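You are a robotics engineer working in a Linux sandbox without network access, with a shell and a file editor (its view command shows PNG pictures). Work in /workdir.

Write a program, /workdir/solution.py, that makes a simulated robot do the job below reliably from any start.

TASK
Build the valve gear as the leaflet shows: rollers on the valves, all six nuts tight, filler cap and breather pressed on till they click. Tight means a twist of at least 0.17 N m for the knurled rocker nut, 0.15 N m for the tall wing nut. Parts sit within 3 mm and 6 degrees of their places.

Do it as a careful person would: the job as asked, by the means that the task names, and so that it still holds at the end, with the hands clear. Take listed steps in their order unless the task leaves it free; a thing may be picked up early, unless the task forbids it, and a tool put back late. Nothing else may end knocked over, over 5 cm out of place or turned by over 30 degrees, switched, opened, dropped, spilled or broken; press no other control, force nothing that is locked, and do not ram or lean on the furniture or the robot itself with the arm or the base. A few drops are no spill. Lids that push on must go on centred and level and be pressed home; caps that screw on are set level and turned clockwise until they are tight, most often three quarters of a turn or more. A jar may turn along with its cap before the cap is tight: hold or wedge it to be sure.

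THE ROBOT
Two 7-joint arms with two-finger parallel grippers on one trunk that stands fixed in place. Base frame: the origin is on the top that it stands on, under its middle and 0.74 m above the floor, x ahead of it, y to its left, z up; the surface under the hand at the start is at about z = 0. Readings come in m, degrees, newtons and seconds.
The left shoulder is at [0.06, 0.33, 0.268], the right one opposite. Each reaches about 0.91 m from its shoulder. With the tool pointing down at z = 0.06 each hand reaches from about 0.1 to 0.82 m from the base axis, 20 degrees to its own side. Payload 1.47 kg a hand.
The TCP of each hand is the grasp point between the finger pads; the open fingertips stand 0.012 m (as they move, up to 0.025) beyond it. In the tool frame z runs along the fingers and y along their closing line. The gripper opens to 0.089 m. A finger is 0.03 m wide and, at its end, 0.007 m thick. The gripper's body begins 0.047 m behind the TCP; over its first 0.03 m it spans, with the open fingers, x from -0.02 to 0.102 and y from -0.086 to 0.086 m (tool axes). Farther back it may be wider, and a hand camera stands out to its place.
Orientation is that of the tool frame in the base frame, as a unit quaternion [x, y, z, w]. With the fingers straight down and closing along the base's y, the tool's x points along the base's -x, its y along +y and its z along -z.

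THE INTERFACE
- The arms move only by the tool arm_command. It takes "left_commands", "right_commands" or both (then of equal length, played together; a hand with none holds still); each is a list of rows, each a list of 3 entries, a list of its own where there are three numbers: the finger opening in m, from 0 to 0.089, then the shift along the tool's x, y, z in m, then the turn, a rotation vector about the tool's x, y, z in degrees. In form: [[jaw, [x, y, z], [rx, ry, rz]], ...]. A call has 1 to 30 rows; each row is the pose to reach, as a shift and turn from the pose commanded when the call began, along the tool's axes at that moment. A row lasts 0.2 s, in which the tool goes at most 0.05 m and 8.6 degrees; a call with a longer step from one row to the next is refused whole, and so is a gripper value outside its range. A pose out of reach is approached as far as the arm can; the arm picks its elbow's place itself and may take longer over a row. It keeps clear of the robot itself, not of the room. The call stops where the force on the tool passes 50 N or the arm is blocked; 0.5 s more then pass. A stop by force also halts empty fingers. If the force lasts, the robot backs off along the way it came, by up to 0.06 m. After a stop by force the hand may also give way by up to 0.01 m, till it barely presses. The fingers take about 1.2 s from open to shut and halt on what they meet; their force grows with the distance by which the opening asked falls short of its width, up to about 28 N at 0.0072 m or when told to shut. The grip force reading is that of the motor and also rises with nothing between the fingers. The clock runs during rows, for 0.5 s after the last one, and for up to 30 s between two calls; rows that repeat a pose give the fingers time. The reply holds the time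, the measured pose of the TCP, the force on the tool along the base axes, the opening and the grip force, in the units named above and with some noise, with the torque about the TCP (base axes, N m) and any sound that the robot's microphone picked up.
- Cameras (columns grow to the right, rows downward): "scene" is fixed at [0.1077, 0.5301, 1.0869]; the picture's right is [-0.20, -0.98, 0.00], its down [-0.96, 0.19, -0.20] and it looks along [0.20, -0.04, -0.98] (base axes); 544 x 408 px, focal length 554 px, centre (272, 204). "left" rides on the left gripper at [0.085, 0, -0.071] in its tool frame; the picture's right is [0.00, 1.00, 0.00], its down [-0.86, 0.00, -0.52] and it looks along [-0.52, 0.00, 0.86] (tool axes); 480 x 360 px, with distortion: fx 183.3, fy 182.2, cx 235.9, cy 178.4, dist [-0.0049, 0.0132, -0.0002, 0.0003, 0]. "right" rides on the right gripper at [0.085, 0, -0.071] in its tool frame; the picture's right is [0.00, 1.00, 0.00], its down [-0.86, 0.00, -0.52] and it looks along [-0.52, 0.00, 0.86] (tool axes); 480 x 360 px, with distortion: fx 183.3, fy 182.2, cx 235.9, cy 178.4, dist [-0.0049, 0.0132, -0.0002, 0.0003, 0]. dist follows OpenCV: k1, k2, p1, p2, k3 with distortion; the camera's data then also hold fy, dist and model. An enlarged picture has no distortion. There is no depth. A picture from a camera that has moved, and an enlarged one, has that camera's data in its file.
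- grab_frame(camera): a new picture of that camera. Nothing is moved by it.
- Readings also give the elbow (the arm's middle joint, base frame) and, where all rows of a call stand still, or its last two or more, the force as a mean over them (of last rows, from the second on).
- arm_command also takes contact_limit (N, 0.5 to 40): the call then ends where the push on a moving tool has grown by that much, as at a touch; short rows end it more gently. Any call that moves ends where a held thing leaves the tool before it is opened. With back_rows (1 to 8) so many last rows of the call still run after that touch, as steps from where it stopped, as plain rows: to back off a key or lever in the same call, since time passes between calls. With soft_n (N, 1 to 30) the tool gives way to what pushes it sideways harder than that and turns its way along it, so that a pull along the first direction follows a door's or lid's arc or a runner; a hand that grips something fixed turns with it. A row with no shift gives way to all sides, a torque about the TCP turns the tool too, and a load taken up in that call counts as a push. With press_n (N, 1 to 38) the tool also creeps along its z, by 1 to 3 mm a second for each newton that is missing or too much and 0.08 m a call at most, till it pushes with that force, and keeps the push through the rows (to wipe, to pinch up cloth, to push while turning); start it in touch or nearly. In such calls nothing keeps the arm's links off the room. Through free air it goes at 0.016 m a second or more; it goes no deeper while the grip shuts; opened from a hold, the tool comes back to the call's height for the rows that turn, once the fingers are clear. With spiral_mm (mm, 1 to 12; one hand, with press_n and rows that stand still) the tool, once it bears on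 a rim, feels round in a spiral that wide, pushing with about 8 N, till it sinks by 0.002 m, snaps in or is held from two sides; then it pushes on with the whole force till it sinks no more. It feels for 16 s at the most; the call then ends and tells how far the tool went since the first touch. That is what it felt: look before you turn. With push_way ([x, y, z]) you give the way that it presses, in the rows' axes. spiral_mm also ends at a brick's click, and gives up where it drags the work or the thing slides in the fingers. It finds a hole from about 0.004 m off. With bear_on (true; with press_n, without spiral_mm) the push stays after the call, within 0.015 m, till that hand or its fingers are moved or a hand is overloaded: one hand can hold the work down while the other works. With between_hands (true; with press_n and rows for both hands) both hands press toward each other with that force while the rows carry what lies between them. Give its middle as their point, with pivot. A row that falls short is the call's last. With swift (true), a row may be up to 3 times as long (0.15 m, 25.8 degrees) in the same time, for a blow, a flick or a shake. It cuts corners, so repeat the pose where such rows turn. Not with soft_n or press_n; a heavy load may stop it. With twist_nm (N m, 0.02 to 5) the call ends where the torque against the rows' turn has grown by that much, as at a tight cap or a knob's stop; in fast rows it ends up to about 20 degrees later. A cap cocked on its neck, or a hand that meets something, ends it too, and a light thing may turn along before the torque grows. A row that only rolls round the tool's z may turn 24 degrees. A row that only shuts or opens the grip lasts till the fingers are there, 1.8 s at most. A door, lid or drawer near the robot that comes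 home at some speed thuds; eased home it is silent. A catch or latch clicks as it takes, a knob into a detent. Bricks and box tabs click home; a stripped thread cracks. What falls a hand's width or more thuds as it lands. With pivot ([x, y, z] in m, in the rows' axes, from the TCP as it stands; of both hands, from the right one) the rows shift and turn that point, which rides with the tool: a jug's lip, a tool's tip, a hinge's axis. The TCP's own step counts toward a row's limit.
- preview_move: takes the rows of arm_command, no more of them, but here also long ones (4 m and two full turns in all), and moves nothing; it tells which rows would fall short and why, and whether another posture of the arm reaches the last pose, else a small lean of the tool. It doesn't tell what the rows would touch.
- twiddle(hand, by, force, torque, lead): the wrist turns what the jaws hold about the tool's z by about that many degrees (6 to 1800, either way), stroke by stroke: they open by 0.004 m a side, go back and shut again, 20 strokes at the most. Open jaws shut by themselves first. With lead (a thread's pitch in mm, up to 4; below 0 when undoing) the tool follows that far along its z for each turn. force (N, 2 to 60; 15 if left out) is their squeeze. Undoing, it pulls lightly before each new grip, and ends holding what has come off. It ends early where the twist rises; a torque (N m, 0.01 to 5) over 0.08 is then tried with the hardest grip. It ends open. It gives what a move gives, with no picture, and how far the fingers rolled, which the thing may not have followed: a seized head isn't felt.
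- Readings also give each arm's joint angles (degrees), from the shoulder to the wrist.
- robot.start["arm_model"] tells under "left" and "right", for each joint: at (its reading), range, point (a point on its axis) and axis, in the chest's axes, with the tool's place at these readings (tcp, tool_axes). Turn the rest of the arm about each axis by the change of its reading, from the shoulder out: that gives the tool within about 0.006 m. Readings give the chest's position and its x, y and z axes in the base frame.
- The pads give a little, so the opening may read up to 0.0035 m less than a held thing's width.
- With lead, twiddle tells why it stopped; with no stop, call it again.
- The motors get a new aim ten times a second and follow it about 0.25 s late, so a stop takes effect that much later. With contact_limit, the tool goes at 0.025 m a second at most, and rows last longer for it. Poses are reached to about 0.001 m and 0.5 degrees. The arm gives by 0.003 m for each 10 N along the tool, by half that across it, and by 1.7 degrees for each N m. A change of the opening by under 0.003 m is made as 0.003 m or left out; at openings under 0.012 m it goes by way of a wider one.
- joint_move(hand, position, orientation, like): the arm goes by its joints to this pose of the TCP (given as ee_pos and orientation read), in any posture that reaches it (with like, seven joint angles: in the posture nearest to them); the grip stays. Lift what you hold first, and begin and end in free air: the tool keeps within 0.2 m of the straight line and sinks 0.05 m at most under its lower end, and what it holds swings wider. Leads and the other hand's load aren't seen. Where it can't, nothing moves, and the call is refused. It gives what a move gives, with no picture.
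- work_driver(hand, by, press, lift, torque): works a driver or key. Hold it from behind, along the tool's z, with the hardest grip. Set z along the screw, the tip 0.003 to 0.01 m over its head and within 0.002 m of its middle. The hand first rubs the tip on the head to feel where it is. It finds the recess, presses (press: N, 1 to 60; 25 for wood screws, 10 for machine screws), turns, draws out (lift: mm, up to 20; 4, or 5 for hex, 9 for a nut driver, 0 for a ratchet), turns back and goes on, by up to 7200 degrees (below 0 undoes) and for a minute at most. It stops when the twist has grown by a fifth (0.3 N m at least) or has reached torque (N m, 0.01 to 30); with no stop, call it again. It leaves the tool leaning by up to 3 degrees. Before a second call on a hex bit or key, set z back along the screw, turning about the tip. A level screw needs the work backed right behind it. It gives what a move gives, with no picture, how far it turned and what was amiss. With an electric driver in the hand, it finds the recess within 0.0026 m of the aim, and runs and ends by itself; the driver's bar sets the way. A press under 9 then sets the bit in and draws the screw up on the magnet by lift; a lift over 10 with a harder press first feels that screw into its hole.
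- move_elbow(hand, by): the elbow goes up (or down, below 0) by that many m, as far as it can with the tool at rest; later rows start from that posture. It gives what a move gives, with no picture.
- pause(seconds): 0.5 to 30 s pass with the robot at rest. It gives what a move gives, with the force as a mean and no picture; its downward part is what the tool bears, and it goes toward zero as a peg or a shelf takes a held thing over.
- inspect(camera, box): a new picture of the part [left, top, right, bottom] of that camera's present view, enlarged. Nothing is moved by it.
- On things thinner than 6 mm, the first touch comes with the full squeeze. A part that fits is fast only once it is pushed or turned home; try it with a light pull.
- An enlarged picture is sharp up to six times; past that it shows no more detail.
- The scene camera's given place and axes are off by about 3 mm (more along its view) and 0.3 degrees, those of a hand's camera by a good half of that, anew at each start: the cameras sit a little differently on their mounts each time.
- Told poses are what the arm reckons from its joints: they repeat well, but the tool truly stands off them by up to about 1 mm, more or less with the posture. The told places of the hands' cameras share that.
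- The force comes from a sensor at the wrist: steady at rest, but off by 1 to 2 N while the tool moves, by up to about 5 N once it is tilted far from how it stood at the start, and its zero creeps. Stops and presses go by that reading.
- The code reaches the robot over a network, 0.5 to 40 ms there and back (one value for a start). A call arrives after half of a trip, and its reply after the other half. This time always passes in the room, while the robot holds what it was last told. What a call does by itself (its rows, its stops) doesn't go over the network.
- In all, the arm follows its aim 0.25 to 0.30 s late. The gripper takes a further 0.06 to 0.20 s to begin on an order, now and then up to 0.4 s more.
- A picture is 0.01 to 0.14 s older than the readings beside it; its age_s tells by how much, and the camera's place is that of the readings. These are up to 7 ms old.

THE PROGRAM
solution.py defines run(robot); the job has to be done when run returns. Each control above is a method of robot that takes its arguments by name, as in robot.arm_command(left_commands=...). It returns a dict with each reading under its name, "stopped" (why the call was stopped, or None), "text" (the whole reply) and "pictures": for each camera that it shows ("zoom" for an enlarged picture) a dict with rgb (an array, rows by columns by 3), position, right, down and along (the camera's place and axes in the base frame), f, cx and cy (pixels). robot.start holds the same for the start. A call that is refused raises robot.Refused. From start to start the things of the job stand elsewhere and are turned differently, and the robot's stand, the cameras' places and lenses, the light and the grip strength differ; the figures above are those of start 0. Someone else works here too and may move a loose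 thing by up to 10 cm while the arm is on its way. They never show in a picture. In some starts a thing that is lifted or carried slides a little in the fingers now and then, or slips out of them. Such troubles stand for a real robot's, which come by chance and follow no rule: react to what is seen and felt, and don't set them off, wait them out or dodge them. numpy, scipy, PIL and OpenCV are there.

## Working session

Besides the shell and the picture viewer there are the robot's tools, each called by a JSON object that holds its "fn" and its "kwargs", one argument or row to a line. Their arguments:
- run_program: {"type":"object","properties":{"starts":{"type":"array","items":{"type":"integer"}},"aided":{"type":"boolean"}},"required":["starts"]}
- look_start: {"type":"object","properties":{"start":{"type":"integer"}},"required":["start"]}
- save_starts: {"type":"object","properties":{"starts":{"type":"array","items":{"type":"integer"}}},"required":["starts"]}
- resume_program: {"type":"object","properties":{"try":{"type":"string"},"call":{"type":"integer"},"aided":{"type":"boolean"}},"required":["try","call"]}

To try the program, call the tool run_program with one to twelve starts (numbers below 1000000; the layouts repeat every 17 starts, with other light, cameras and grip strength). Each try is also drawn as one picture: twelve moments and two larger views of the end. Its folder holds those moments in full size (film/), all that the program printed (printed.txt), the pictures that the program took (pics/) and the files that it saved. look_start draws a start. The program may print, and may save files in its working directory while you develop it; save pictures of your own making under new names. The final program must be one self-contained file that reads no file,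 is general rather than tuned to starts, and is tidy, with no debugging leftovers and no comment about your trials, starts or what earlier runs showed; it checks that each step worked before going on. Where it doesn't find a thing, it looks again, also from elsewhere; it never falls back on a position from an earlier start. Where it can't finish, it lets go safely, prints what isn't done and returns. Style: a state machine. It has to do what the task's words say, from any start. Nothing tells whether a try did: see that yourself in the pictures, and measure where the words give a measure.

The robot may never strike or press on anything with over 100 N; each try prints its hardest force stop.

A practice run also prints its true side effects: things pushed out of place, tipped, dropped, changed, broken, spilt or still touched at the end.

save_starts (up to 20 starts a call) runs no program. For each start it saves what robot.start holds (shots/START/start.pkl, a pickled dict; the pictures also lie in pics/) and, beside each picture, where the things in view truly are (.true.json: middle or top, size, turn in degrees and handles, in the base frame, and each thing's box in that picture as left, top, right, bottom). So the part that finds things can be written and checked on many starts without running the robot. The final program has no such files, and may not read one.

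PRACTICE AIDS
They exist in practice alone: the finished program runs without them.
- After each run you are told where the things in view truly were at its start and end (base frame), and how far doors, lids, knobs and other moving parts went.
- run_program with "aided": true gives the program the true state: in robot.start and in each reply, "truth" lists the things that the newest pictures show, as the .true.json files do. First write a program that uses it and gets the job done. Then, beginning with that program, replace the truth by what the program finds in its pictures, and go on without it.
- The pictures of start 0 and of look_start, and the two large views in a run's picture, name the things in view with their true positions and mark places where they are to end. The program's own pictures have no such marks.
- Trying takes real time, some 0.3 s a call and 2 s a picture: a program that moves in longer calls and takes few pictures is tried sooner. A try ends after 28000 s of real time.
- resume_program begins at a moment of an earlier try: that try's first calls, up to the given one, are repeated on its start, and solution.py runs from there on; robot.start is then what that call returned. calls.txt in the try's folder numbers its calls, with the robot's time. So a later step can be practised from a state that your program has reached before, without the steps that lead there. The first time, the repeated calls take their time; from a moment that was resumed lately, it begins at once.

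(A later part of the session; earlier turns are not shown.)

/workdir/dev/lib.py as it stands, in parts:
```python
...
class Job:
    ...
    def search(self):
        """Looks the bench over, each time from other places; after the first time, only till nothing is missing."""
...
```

View /workdir/v/a.png

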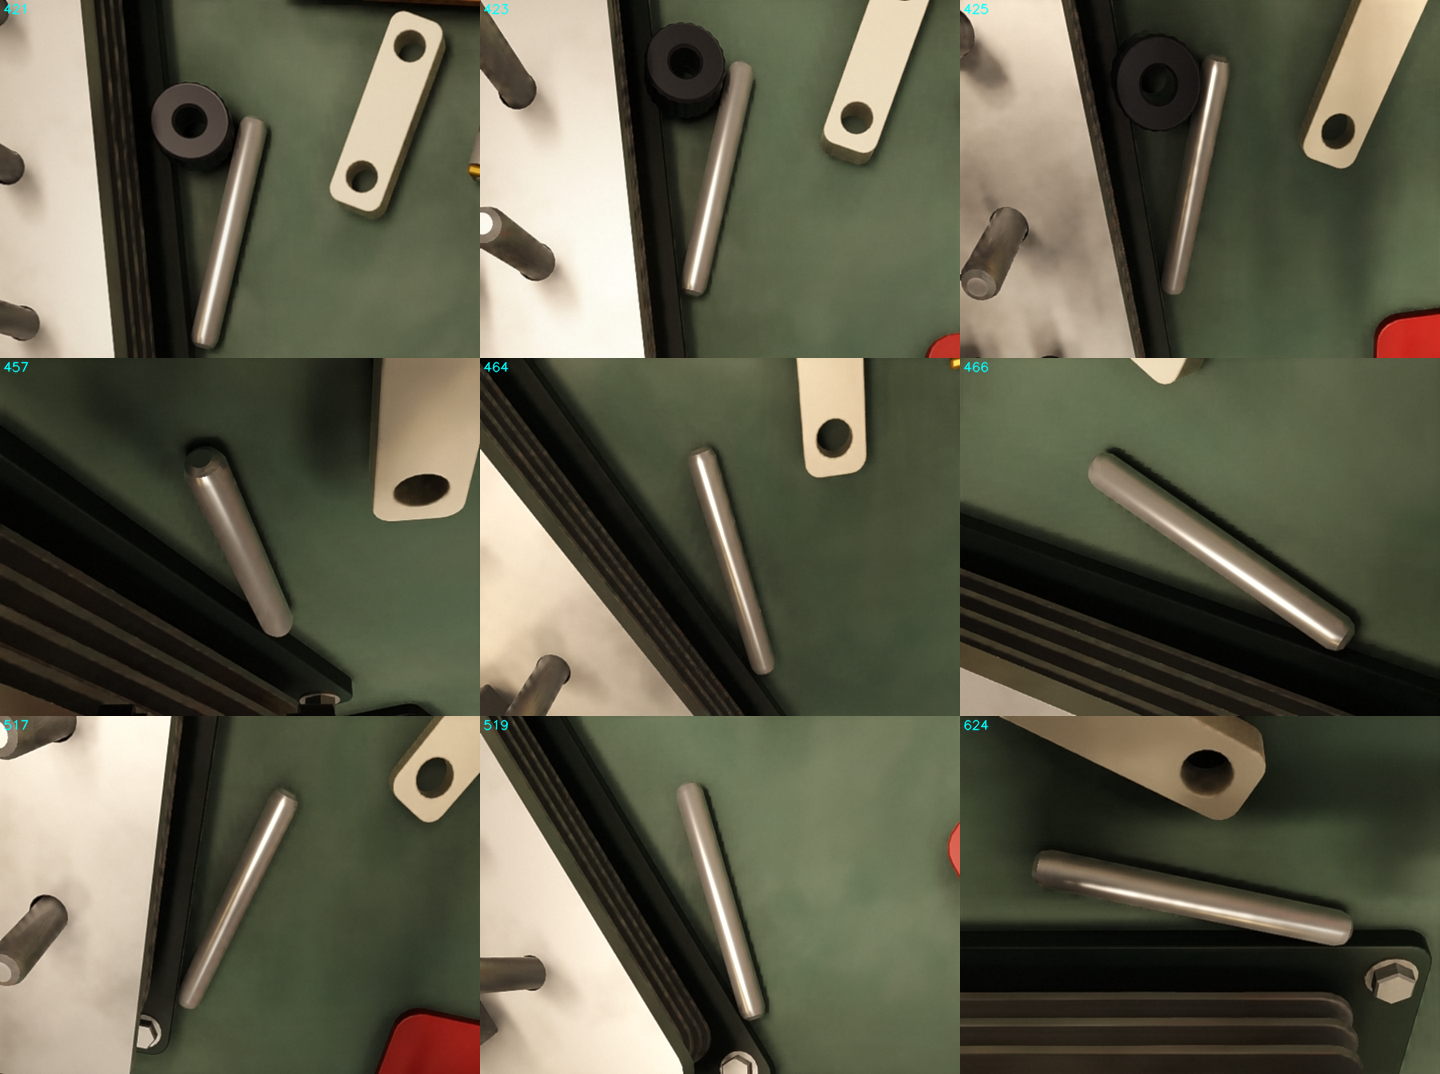

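```bash
cd /workdir; cat dev/ed.py; cat dev/t4.py; cat dev/src/10_math.py | sed -n 1,100p; cat dev/src/15_dbg.py; cat /tmp/a.py
```

```text
def edit(p,*pairs):
    p='/workdir/dev/src/'+p; s=open(p).read()
    for a,b in pairs:
        assert s.count(a)==1,(p,a,s.count(a)); s=s.replace(a,b)
    open(p,'w').write(s)
def between(p,start,end,new):
    p='/workdir/dev/src/'+p; s=open(p).read()
    assert s.count(start)==1,(p,start,s.count(start))
    i=s.index(start); j=s.index(end,i+1) if end else len(s)
    open(p,'w').write(s[:i]+new+s[j:])
class DropJob(Job):
    def __init__(self, robot):
        super().__init__(robot)
        self.rng = np.random.default_rng(int(abs(np.asarray(robot.start["pictures"]["left"]["rgb"]).astype(int).sum())))
        self.dropped = set()

    def drop(self, where):
        arm = self.arm
        say('DROP', where, self.part.kind.name, show(self.part.T))
        arm.jaw(min(arm.width + 0.012, WIDEST))
        raise Trouble('dropped on purpose')

    def fit(self):
        arm = self.arm
        if len(self.steps) not in self.dropped:
            self.dropped.add(len(self.steps))
            u, f = self.rng.random(), self.rng.uniform(0.1, 1.0)
            if u < P_LIFT:
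                self.drop('lift')
            if u < P_LIFT + P_WAY:
                mid = arm.aim.copy()
                mid[:3, 3] += f * (self.seat[:3, 3] - self.part.T[:3, 3])
                mid[2, 3] = arm.aim[2, 3] + 0.15 - carry(self.part.T, self.part.shape.cloud)[:, 2].min()
                arm.travel(mid)
                self.drop('way')
        return super().fit()

    def finish(self):
        super().finish()
        if len(self.steps) > 1 and self.bench.station is not None:
            say('SKIPPED', self.kind.name)
            self.steps.pop(0)
            self.part, self.setbacks, self.searches, self.skips = None, 0, 0, getattr(self, 'skips', 0) + 1
            return State.CHOOSE if self.skips < 3 else None


P_LIFT, P_WAY, PATIENCE = 0.18, 0.12, 12


def run(robot):
    DropJob(robot).run()
"""Builds the valve gear shown on the leaflet.

The hand camera finds every part by fitting its known shape to the edges in the pictures.
A state machine takes the parts in the leaflet's order through: find, pick, fit, fasten, check.
Lengths are in metres and angles in degrees, except in the tables of shapes (millimetres).
"""
import os; os.environ['OPENBLAS_NUM_THREADS'] = '1'  #DBG
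import itertools
from collections import Counter
from contextlib import suppress
from dataclasses import dataclass, field
from enum import Enum, auto
from functools import cached_property, lru_cache

import cv2
import numpy as np
from scipy.spatial.transform import Rotation

cv2.setNumThreads(1)
MM = 0.001
X, Y, Z = np.eye(3)


# ---------------------------------------------------------------- poses (4 x 4 matrices)

def pose(place=(0, 0, 0), axes=None):
    T = np.eye(4)
    T[:3, 3] = place
    if axes is not None:
        T[:3, :3] = axes
    return T


def spin(vector):
    """The rotation matrix of a rotation vector in degrees."""
    return Rotation.from_rotvec(vector, degrees=True).as_matrix()


def spin_of(axes):
    return Rotation.from_matrix(axes[:3, :3]).as_rotvec(degrees=True)


def turn(axis, degrees):
    return pose(axes=spin(axis * degrees))


def shift(x=0.0, y=0.0, z=0.0):
    return pose((x, y, z))


def inverse(T):
    return pose(-T[:3, :3].T @ T[:3, 3], T[:3, :3].T)


def carry(T, points):
    return np.asarray(points) @ T[:3, :3].T + T[:3, 3]


def carry_all(poses, points):
    return points @ poses[:, :3, :3].transpose(0, 2, 1) + poses[:, None, :3, 3]


def columns(points):
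    """Points as columns of x, y, z and 1."""
    return np.insert(points, 3, 1, axis=1).T.astype(np.float32)


def nudge(T, step, about):
    """T after a shift step[:3] and a turn step[3:] (radians) about a point."""
    R = Rotation.from_rotvec(step[3:]).as_matrix()
    return pose(about + step[:3] - R @ about, R) @ T


def unit(v):
    return v / np.maximum(np.linalg.norm(v, axis=-1, keepdims=True), 1e-12)


def span(a, b=0.0):
    return float(np.linalg.norm(np.subtract(a, b)))


def wrap(degrees):
    return (degrees + 180) % 360 - 180


def yaw_of(T):
    return float(np.degrees(np.arctan2(T[1, 0], T[0, 0])))


def angle(a, b):
    return float(np.degrees(np.arccos(np.clip(unit(a) @ unit(b), -1, 1))))


def tilt_of(T):
    return angle(T[:3, 2], Z)


def tool_down(yaw, pitch=0.0):
    """The tool pointing down with its camera towards yaw; a positive pitch lifts the camera's side."""
    return turn(Z, yaw) @ turn(Y, -pitch) @ turn(X, 180)
import time as _time, os as _os, pickle as _pickle  #DBG
_T0 = _time.time()  #DBG
def say(*a): print(*a, file=open('log.txt', 'a'))  #DBG
def show(T): return f'({T[0,3]*1e3:.1f},{T[1,3]*1e3:.1f},{T[2,3]*1e3:.1f}) yaw {yaw_of(T):.1f} tilt {min(tilt_of(T), 180 - tilt_of(T)):.1f}{"v" if tilt_of(T) > 90 else ""}'  #DBG
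def trace(arm, rows, options): open('trace.txt', 'a').write(f"{arm.reply['t']:.1f} {_time.time()-_T0:.0f} {arm.side[0]} n{len(rows)} {options or ''} {show(arm.T)} w{arm.width} F{arm.force.tolist()} T{arm.reply[arm.side+'_torque']} q{np.round(arm.q).astype(int).tolist()} " + ' | '.join(l[:300] for l in arm.reply['text'].split('\n') if not l.startswith(('left', 'right', 'chest', 't:'))) + '\n')  #DBG
def note_picture(arm, p, reply):  #DBG
    p.name = int(max((f.split('_')[0] for f in _os.listdir('pics')), key=int))  #DBG
    p.truth = reply.get('truth')  #DBG
    open('pictures.txt', 'a').write(repr(dict(n=p.name, t=arm.reply['t'], tool=arm.T.round(5).tolist(), width=arm.width, mount=arm.mount.round(5).tolist(), truth=p.truth)) + '\n')  #DBG
class _Pack(_pickle.Pickler):  #DBG
    def persistent_id(s, o):  #DBG
        if isinstance(o, Kind): return ('kind', LEAFLET_ORDER.index(o))  #DBG
        if isinstance(o, State): return ('state', o.name)  #DBG
        if isinstance(o, Picture): return ('eye', o.T.tolist())  #DBG
        if o is s.robot: return ('robot', 0)  #DBG
        if o is s.shape: return ('shape', 0)  #DBG
    def reducer_override(s, o):  #DBG
        if isinstance(o, type) and o.__name__ in globals() and globals()[o.__name__] is o and o.__module__ == Kind.__module__: return eval, (o.__name__,)  #DBG
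        return NotImplemented  #DBG
class _Unpack(_pickle.Unpickler):  #DBG
    def persistent_load(s, i):  #DBG
        if i[0] == 'eye': p = Picture.__new__(Picture); p.T = np.array(i[1]); return p  #DBG
        return LEAFLET_ORDER[i[1]] if i[0] == 'kind' else State[i[1]] if i[0] == 'state' else s.robot if i[0] == 'robot' else Bench(s.feet).robot  #DBG
    def find_class(s, m, n): return (lambda name: globals()[name]) if n == 'eval' else super().find_class(m, n)  #DBG
def checkpoint(job, state):  #DBG
    import io, zlib; f = io.BytesIO(); p = _Pack(f); p.robot, p.shape = job.arm.robot, job.bench.robot  #DBG
    keep = [(a, a.reply, a.lens) for a in (job.arm, job.idle_arm)]  #DBG
    for a, r, l in keep: a.reply, a.lens = {k: v for k, v in r.items() if k not in ('pictures', 'arm_model', 'truth')}, dict(l, rgb=np.zeros((360, 480, 0), np.uint8))  #DBG
    p.dump((job, state))  #DBG
    for a, r, l in keep: a.reply, a.lens = r, l  #DBG
    _pickle.dump(dict(t=job.arm.reply['t'], state=state.name, steps=len(job.steps), feet=job.bench.feet, blob=zlib.compress(f.getvalue())), open('states.pkl', 'ab'))  #DBG
def restore(d, robot=None):  #DBG
    import io, zlib; u = _Unpack(io.BytesIO(zlib.decompress(d['blob']))); u.robot, u.feet = robot, d['feet']  #DBG
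    return u.load()  #DBG
def true_of(picture, part):  #DBG
    c = [t for t in picture.truth or [] if part.kind.name.split()[-1] in t['name'].split() and ('guide' in t['name']) == ('guide' in part.kind.name) and ('nut' in t['name']) == ('nut' in part.kind.name)]  #DBG
    if not c: return ''  #DBG
    t = min(c, key=lambda t: span(t['centre'], part.centre))  #DBG
    return f"{((np.array(t['centre']) - part.centre) / MM).round(1)} yaw {wrap(t['yaw'] + 90 - yaw_of(part.T)):.0f} tilt {t.get('tilt')}/{tilt_of(part.T):.1f}"  #DBG
from dv import *
from resume import states
import glob,os
def fake(a):
    def jump(T,q=None):
        if q is None:
            q=a.q
            for P in line(a.T,T):
                q=a.chain.solve(P,q[None],10)[0][0]
        a.T=a.aim=T; a.q=q
        if a.load: a.load.T=a.T@a.hold
        a.reply={**a.reply,'stopped':None}
    def follow(poses,opening=None,**k):
        for P in poses: jump(P)
        return a.reply
    def jm(T,q): jump(T,q); return True
    a.follow=follow; a.joint_move=jm; a.reaches=lambda T,o: a.chain.off_foot(T[None])[0]>0.011
_say=say
for name in sys.argv[1:]:
    S=states(name); out=[]
    for i,s in enumerate(S[:-1]):
        if getattr(s['state'],'name',s['state'])!='PLAN' or getattr(S[i+1]['state'],'name',S[i+1]['state'])!='PICK': continue
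        job,_=restore(s); a=job.arm; fake(a); part=job.part
        globals()['say']=lambda *a:None
        g=at_part(a,part,job.goal)
        if not g or not g.to_seat: out.append('move'); continue
        above,*then=pick_path(part,job.goal,g.T)
        try:
            a.travel(above,then,g.opening,g.bend); a.go(g.T); q1=a.q; s1=a.chain.strain(q1[None])[0]
            a.load,a.hold,a.held_width,a.width=part,inverse(g.G),g.width,g.width
            a.go(shift(z=0.055)@a.aim)
            st=at_seat(a,part.kind,job.seat,g.G,g.width,Relief(job.bench.solids(part)),3*MM)
            if not st: out.append("NONE"); continue
            path=seat_path(part.kind,st.T)
            a.travel(path[0],path[1:]); a.go(path[1])
            out.append(f"{part.kind.name[-4:]} {'+-'[int(q1[5]<0)]}{s1:.1f}{'+-'[int(a.q[5]<0)]}{a.chain.strain(a.q[None])[0]:.1f}"+(' FLIP' if q1[5]*a.q[5]<0 else ''))
        except Trouble as t: out.append(f'{part.kind.name} {t}')
    print(name,'; '.join(out))
```

```bash
cd /workdir; cat dev/src/47_search.py; cat dev/resume.py
```

```text
# ---------------------------------------------------------------- finding things in pictures

def sweep(picture, patches, places):
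    """The likeliest poses, over some places and all headings, of patches: points that should be bright in an image."""
    guesses = []
    for yaw in range(-180, 180, 10):
        scores = 0
        for points, image in patches:
            pixels = picture.project(places[:, None] + carry(turn(Z, yaw), points))
            scores = scores + (sample(image, pixels) * picture.inside(pixels)).mean(1) / len(patches)
        guesses.append((scores.max(), pose(places[scores.argmax()]) @ turn(Z, yaw)))
    return sorted(guesses, key=lambda guess: -guess[0])


def find_station(picture):
    """The station's pose in a wide picture, or None: first by its light and dark plates, then by their edges."""
    pattern = np.array([(x, y, 1) for x in (-0.8, 0, 0.8) for y in (-0.8, -0.3, 0.3, 0.8)])
    patches = [(carry(plate.T, pattern * plate.half), picture.tints[plate.colour])
               for plate in (HEAD.list[2], HOLDER.list[0], TRAY.list[0])]
    beside = [(x, y, 0) for x in (-0.09, 0.09) for y in np.arange(-0.3, 0.31, 0.1)]
    guesses = sweep(picture, patches + [(beside, picture.tints["green"])], box_of_shifts((240, 560, 0), 10) + (0.36, 0.2, 0))
    shifts, found = box_of_shifts((24, 24, 0), 3), []
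    for _, guess in guesses[:3]:
        for T in (guess @ turn(Z, d) for d in (-4, -2, 0, 2, 4)):
            scores = merits([picture], STATION, T, shifts, 3, None)
            found.append((scores.max(), pose(shifts[scores.argmax()]) @ T))
    fit = Fit.of([picture], STATION, max(found, key=lambda f: f[0])[1], stiffness((5, 5, 1, 0.2, 0.2, 2)), None,
                 tolerances=(3, 2, 1.5, 1.5))
    say('station', fit)  #DBG
    return fit.T if fit.edges > 0.3 and fit.tint > 0.6 else None


def find_leaflet(picture, station):
    """The pose, in the station's frame, of the middle of the leaflet's foot: where the bench's green ends."""
    def greens(T, x, ys):
        points = carry(station @ T, np.outer(ys, Y) + x * X)
        pixels = picture.project(points)
        is_seen = picture.inside(pixels) & ~picture.hand.hide(points, picture.eye)
        return (sample(picture.tints["green"], pixels[None])[0] - 0.5) * is_seen

    ys = np.arange(-0.17, 0.17, 0.005)
    T = max((shift(x * MM) @ turn(Z, yaw) for x in range(224, 260) for yaw in np.arange(-5, 5, 0.5)),
            key=lambda T: (greens(T, -0.004, ys) - greens(T, 0.004, ys)).sum())
    ys = np.arange(-0.28, 0.28, 0.002)
    green = greens(T, 0.012, ys)
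    return T @ shift(y=max(ys[110:171], key=lambda y: green @ np.sign(np.abs(ys - y) - 0.218) - abs(y)))


def centred(shape, turned, centre):
    return pose(centre - turned[:3, :3] @ shape.centre, turned[:3, :3])


def headings(kind, rest):
    """A way of lying, in steps round the vertical."""
    if kind.is_round and abs(rest[2, 2]) > 0.5:
        return [rest]
    step = min(15.0, np.degrees(5 * MM / kind.shape.reach))
    return [turn(Z, yaw) @ rest for yaw in np.arange(0, 180 if len(kind.twins) > 1 else 360, step)]


def about_centre(shape, T, vector):
    return nudge(T, np.append(np.zeros(3), np.radians(vector)), carry(T, shape.centre))


def best_shifts(pictures, shape, poses, shifts, blur, others, count):
    """The best few of the poses, each moved by the shift that suits it."""
    found = []
    for T in poses:
        scores = merits(pictures, shape, T, shifts, blur, others)
        found.append((scores.max(), pose(shifts[scores.argmax()]) @ T))
    return [T for _, T in sorted(found, key=lambda f: -f[0])[:count]]


@dataclass
class Fit:
    """A pose of a shape, with how much it explains and the shares of its edges and colour that are there."""
    T: np.ndarray
    merit: float
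    edges: float
    tint: float

    @staticmethod
    def at(pictures, shape, T, others):
        edges, length, tint, area = np.sum([(*edges_found(p, shape, T, others), scores[0], area) for p in pictures
                                            for scores, area in [tint_scores(p, shape, T, STAY, others)]], 0)
        return Fit(T, merit(edges, length, tint, area), edges / max(length, 0.04), tint / max(area, 5e-5))

    @staticmethod
    def of(pictures, shape, T, belief, others, **options):
        return Fit.at(pictures, shape, refine(pictures, shape, T, belief, others, **options), others)

    def clarity(self, kind):
        """How plainly a part of this kind shows: above 1 it is there."""
        return min(self.edges / (kind.plain_fallen if 45 < tilt_of(self.T) < 135 else kind.plain), self.tint / 0.45)

    def __repr__(self): return f'<{show(self.T)} m{self.merit:.0f} e{self.edges:.2f} t{self.tint:.2f}>'  #DBG


def best_of(fits):
    return max(fits, key=lambda fit: fit.merit)


def rough_fit(picture, kind, pixel, reach, bench, others):
    """The best pose of a part that lies flat about where a pixel of one picture points."""
    step, shape, poses = max(2.0, reach / 7), kind.shape, []
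    for rest in kind.rests:
        lying = [bench.resting(shape, turned, picture, pixel) for turned in headings(kind, rest)]
        poses += best_shifts([picture], shape, lying, box_of_shifts((reach, reach, 0), step), 0.7 * step, others, 2)
    belief = stiffness((4, 4, 1 + 0.05 * shape.reach / MM, 3, 3, 8))
    return best_of(Fit.of([picture], shape, T, belief, others, tolerances=(2, 1.5, 1, 0.8)) for T in poses)


def full_fit(pictures, kind, centre, bench, others):
    """The best pose of a part near a point, whichever way it lies or leans, from pictures of several sides."""
    shape, fits, coarse = kind.shape, [], max(1.0, kind.shape.reach / 0.04)
    belief, tolerances = stiffness((5, 5, 5, 12, 12, 12)), np.geomspace(2 * coarse, 0.7, round(4 * coarse ** 0.5))
    for rest in kind.rests:
        poses = [centred(shape, turned, centre) for turned in headings(kind, rest)]
        poses = best_shifts(pictures, shape, poses, box_of_shifts((7.5, 7.5, 7.5), 2.5), 1.7, others, 3)
        if kind is ROCKERS:
            poses = [poses[0], about_centre(shape, poses[0], 180 * Z)]
        for T in poses:
            leaning = [about_centre(shape, T, spin(Z * way) @ X * lean) for lean in kind.leans for way in range(0, 360, 45)]
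            leaning = best_shifts(pictures, shape, leaning, coarse * box_of_shifts((3, 3, 3), 1.5), coarse, others, 2)
            fits += [Fit.of(pictures, shape, start, belief, others, tolerances=tolerances) for start in [T] + leaning]
    return polished(pictures, shape, [fit.T for fit in sorted(fits, key=lambda fit: -fit.merit)[:3]], bench, others)


def standing_fit(pictures, part, others):
    """The best pose of a part that stands on end; where it does not show plainly, it may be turned or higher."""
    kind, belief = part.kind, stiffness((1, 1, 0.7, 0.2, 0.2, 10))
    T = pose(part.T[:3, 3]) @ turn(Z, yaw_of(part.T))
    fits = [Fit.of(pictures, kind.shape, T, belief, others)]
    if fits[0].clarity(kind) < 1.4:
        poses = [T @ turned for turned in ALL_ROUND[:1 if kind.is_round else 12]]
        poses = best_shifts(pictures, kind.shape, poses, box_of_shifts((4.5, 4.5, 12), 1.5), 1.2, others, 2)
        fits += [Fit.of(pictures, kind.shape, T, belief, others) for T in poses]
    return best_of(fits)


def polished(pictures, shape, poses, bench, others):
    """The best close fit from some poses; lying squarely on the floor is preferred where it explains as much."""
    free = best_of(Fit.of(pictures, shape, T, stiffness((5, 5, 5, 12, 12, 12)), others,
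                          tolerances=(1, 0.7, 0.5, 0.5, 0.4)) for T in poses)
    flat = Fit.of(pictures, shape, bench.levelled(shape, free.T), stiffness((2, 2, 0.5, 0.3, 0.3, 3)), others,
                  tolerances=(1, 0.6, 0.4, 0.4))
    return flat if flat.merit > 0.94 * free.merit else free


def silhouette(picture, solids, grown=0.0):
    """The polygons that some solids cover in a picture."""
    for points in solids.hulls(grown):
        points = points[(points - picture.eye) @ picture.T[:3, 2] > 0.01]
        yield cv2.convexHull(np.clip(picture.project(points), -9000, 9000).astype(np.int32)) if len(points) else None


def unexplained(picture, bench):
    """The pixels that show neither the bench top nor anything known on it."""
    odd = 1 - picture.tints["green"]
    for shape in (RACK, TRAY, HOLDER):
        for solid, polygon in zip(shape.list, silhouette(picture, shape.solids.at(bench.station))):
            if polygon is not None:
                inside = cv2.fillConvexPoly(np.zeros(odd.shape, np.uint8), polygon, 1) > 0
                own = picture.tints["steel" if solid.colour == "cream" else solid.colour]
                odd[inside] = np.minimum(1 - picture.tints["green"], 1 - own)[inside]
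    fixed = bench.robot.solids + (LEAFLET.solids.at(bench.leaflet) + HEAD.solids).at(bench.station)
    hand = picture.hand[picture.hand.opaque]
    known = sum((part.shape.solids.at(part.T) for part in bench.parts if part.is_sure), fixed + hand)
    odd = (odd > 0.5).astype(np.uint8)
    for polygon in silhouette(picture, known, 2.5 * MM):
        if polygon is not None:
            cv2.fillConvexPoly(odd, polygon, 0)
    return odd


def blobs(picture, mask, thinnest):
    """The middle pixel and the diagonal (mm) of each blob in a mask that is no thinner than so many millimetres."""
    size = 2 * int(thinnest * MM * picture.f[0] / picture.eye[2] / 2) + 1
    mask = cv2.morphologyEx(mask, cv2.MORPH_OPEN, cv2.getStructuringElement(cv2.MORPH_ELLIPSE, (size, size)))
    for contour in cv2.findContours(mask, cv2.RETR_EXTERNAL, cv2.CHAIN_APPROX_SIMPLE)[0]:
        middle, sides, _ = cv2.minAreaRect(contour)
        if picture.inside(contour[:, 0], 1).all():
            yield np.array(middle), span(sides) / picture.scale(picture.on_level(middle, 0.01)) / MM


def rings_on_plates(picture, bench):
    """Pixels at which a nut's outline shows on or beside the dark plates, where its colour does not stand out."""
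    shifts, others = box_of_shifts((24, 24, 0), 1.5), bench.solids(*bench.unsure())
    for x, y in itertools.product(np.arange(-0.06, 0.22, 0.045), np.arange(-0.3, 0.32, 0.045)):
        centre = carry(bench.station, (x, y, 0))
        T = pose(centre + min(bench.floor(centre), 0.022) * Z)
        if picture.inside(picture.project(T[:3, 3]), -20):
            scores, length = edge_scores(picture, NUT, T, shifts, 1.0 * MM, None)
            top = carry(T, (0, 0, 0.015)) + shifts[scores.argmax()]
            if length > 0.04 and scores.max() > 0.4 * length and not others.hide(top[None], picture.eye)[0]:
                yield picture.project(top - 0.0075 * Z)


def sightings(picture, bench, kinds):
    """Yields what a picture shows besides known things: a pixel, a length (mm) and the kinds that it may be."""
    odd, small = unexplained(picture, bench), [kind for kind in kinds if kind.is_small]
    places = carry(bench.station, box_of_shifts((360, 360, 0), 10))
    places = places[bench.covers(places) & picture.inside(picture.project(places))]
    for kind in (kind for kind in kinds if not kind.is_small):
        points, normals, colours, _ = kind.shape.skin
        points = points[(normals[:, 2] > 0.9) & (colours == kind.tint)]
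        image = cv2.blur(odd * picture.tints[kind.tint], (5, 5))
        if len(places) and image.sum() > 100:
            score, T = sweep(picture, [(points[::len(points) // 50] + 0.005 * Z, image)], places)[0]
            if score > 0.4:
                yield picture.project(carry(T, kind.shape.centre)), 2 * kind.shape.reach / MM + 16, [kind]
    for pixel, length in blobs(picture, odd * bench.within(picture.on_level(picture.pixels, 0.0)), 5):
        if 16 < length < 140:
            yield pixel, length, [kind for kind in small if length > kind.shape.reach / MM]
    if NUTS in kinds:
        for pixel in rings_on_plates(picture, bench):
            yield pixel, 2 * NUT.reach / MM, [NUTS]


def guesses_on_head(picture, kind, bench):
    """The likeliest few poses of a part that may have dropped on the head, or on what is fitted there."""
    shape, relief, shifts, fits = kind.shape, Relief(bench.solids()), box_of_shifts((18, 18, 0), 3), []
    for place in carry(bench.station, box_of_shifts((36, 108, 0), 36)):
        poses, level = [], relief.usual_height(place + shifts / 2)
        for rest in kind.rests:
            lying = [centred(shape, turned, (*place[:2], level + shape.height(rest))) for turned in headings(kind, rest)]
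            poses += best_shifts([picture], shape, lying, shifts, 2, None, 1)
        belief = stiffness((4, 4, 6, 8, 8, 8))
        fits.append(best_of(Fit.of([picture], shape, T, belief, None, tolerances=(2, 1.4, 1, 0.7)) for T in poses))
    fits = [fit for fit in fits if fit.clarity(kind) > 0.8 and not bench.is_known(Part(kind, fit.T))]
    fits.sort(key=lambda fit: -fit.merit)
    say('  on head', picture.name, kind.name, *fits[:5])  #DBG
    return [Part(kind, tidied(kind, fit.T), clarity) for fit, clarity in zip(fits, (0.9, 0.85, 0.8))]


def grounded(picture, shape, fit, bench, others):
    """The fit moved along the line of sight till the shape rests on the floor: one picture tells little of distance."""
    T = bench.resting(shape, fit.T, picture, picture.project(carry(fit.T, shape.centre)))
    if -2 * MM < fit.T[2, 3] - T[2, 3] < 6 * MM:
        return fit
    return Fit.of([picture], shape, T, stiffness((4, 4, 1.5, 5, 5, 8)), others, tolerances=(1.2, 0.8, 0.6))


def recognised(pictures, kinds, point, length, bench, others):
    """The part, of one of these kinds, that explains best a thing of some length (mm) at a point."""
    pixel, fits = pictures[0].project(point), {}
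    for kind in kinds:
        reach = 6 + min(20.0, abs(length / 2 - kind.shape.reach / MM))
        fits[kind] = rough_fit(pictures[0], kind, pixel, reach, bench, others)
    ranked = sorted(kinds, key=lambda kind: -fits[kind].merit)
    if len(pictures) > 1 or ranked[0].is_small and fits[ranked[0]].clarity(ranked[0]) < 1.3:
        fits = {kind: full_fit(pictures, kind, carry(fits[kind].T, kind.shape.centre), bench, others)
                for kind in ranked[:1 + 2 * len(pictures)] if fits[kind].tint > 0.25 or kind is ranked[0]}
    if len(pictures) == 1:
        fits = {kind: grounded(pictures[0], kind.shape, fit, bench, others) for kind, fit in fits.items()}
    kind = max(fits, key=lambda kind: fits[kind].merit)
    say('   recognised', [p.name for p in pictures], round(length), kind.name, fits[kind], *(f'{k.name[-5:]}:{f.merit:.0f}' for k, f in fits.items()))  #DBG
    return Part(kind, tidied(kind, fits[kind].T), fits[kind].clarity(kind))
"""resume.py RUN TIME [STATE] [extra.py]: builds solution.py to go on from the checkpoint at that time"""
import sys,pickle,base64,os
sys.path.insert(0,'/workdir/dev'); import build
def states(run):
    f=open(f'/workdir/runs/{run}/states.pkl','rb'); out=[]
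    try:
        while True: out.append(pickle.load(f))
    except EOFError: return out
if __name__=='__main__':
    run,t=sys.argv[1],float(sys.argv[2]); rest=sys.argv[3:]
    extra=''.join(open(a).read() for a in rest if a.endswith('.py')); names=[a for a in rest if not a.endswith('.py')]
    d=min((d for d in states(run) if not names or d['state']==names[0]),key=lambda d:abs(d['t']-t))
    calls=[l.split() for l in open(f'/workdir/runs/{run}/calls.txt') if l[0].isdigit()]
    n=[c for c in calls if float(c[1])<=d['t']+0.051][-1]
    code=f'''

def run(robot):
    import base64
    job, state = restore(_pickle.loads(base64.b64decode({base64.b64encode(pickle.dumps(d))!r})), robot)
    job.arm.read(robot.start)
    if 'prepare' in globals(): state = prepare(job, state)
    job.run(state)
'''
    open('/workdir/solution.py','w').write(build.source()+code+'\n\n'+extra)
    print(d['t'],d['state'],d['steps'],'-> call',n)
```

```bash
cd /workdir; cat > /tmp/c.py <<'EOF'
import glob,re,collections
D=collections.defaultdict(list)
for f in sorted(glob.glob('/workdir/runs/0[23][016]_*/log.txt')):
    if not re.search('/(026|030|031)_',f): continue
    kind=None
    for l in open(f):
        m=re.match(r'\d+ cpu\d+ CHECK \d+ (.*)',l)
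        if m: kind=m[1]; first=True
        if l.startswith('  check') and first:
            first=False; D[kind].append(float(re.search(r' e([\d.]+)',l)[1]))
import numpy as np
for k,v in D.items(): print(k,len(v),np.percentile(v,[0,5,10,25,50,90]).round(2))
EOF
python3 /tmp/c.py; grep -h "spiral_mm to\|turns to" runs/0{26,30,31}_*/log.txt | cut -c1-60 | wc -l; for d in runs/0{26,30,31}_*; do awk '/ FIT /{k=$5" "$6} /spiral_mm to|turns to/{print k, $1, $3}' $d/log.txt; done | sort | awk '{k=$1" "$2; a[k]=a[k]" "$NF} END{for(k in a) print k":"a[k]}'
```

```text
pushrod 95 [0.31 0.54 0.56 0.62 0.65 0.7 ]
pushrod guide 45 [0.67 0.68 0.7  0.73 0.78 0.83]
rocker 88 [0.64 0.68 0.68 0.7  0.72 0.74]
knurled nut 86 [0.61 0.65 0.66 0.7  0.72 0.77]
cover 21 [0.47 0.47 0.5  0.54 0.6  0.69]
wing nut 41 [0.6  0.61 0.62 0.65 0.67 0.72]
breather 20 [0.71 0.71 0.74 0.75 0.79 0.84]
filler cap 20 [0.7  0.71 0.72 0.78 0.8  0.82]
36
knurled nut: 6.7 7.7 7.7 8.5
wing nut: 5.1 6.0
breather spiral_mm: 1.1 1.4 2.0
pushrod spiral_mm: -15.3 0.4 27.6 29.5 30.7 31.1 32.9 33.2
cover spiral_mm: 0.7 14.9 15.3 19.4 24.0 24.2 24.2 25.0 4.5
rocker spiral_mm: 0.1 0.3
cover turns: 13.0 15.1 18.3 23.9 24.0 24.1 24.8 3.3
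```

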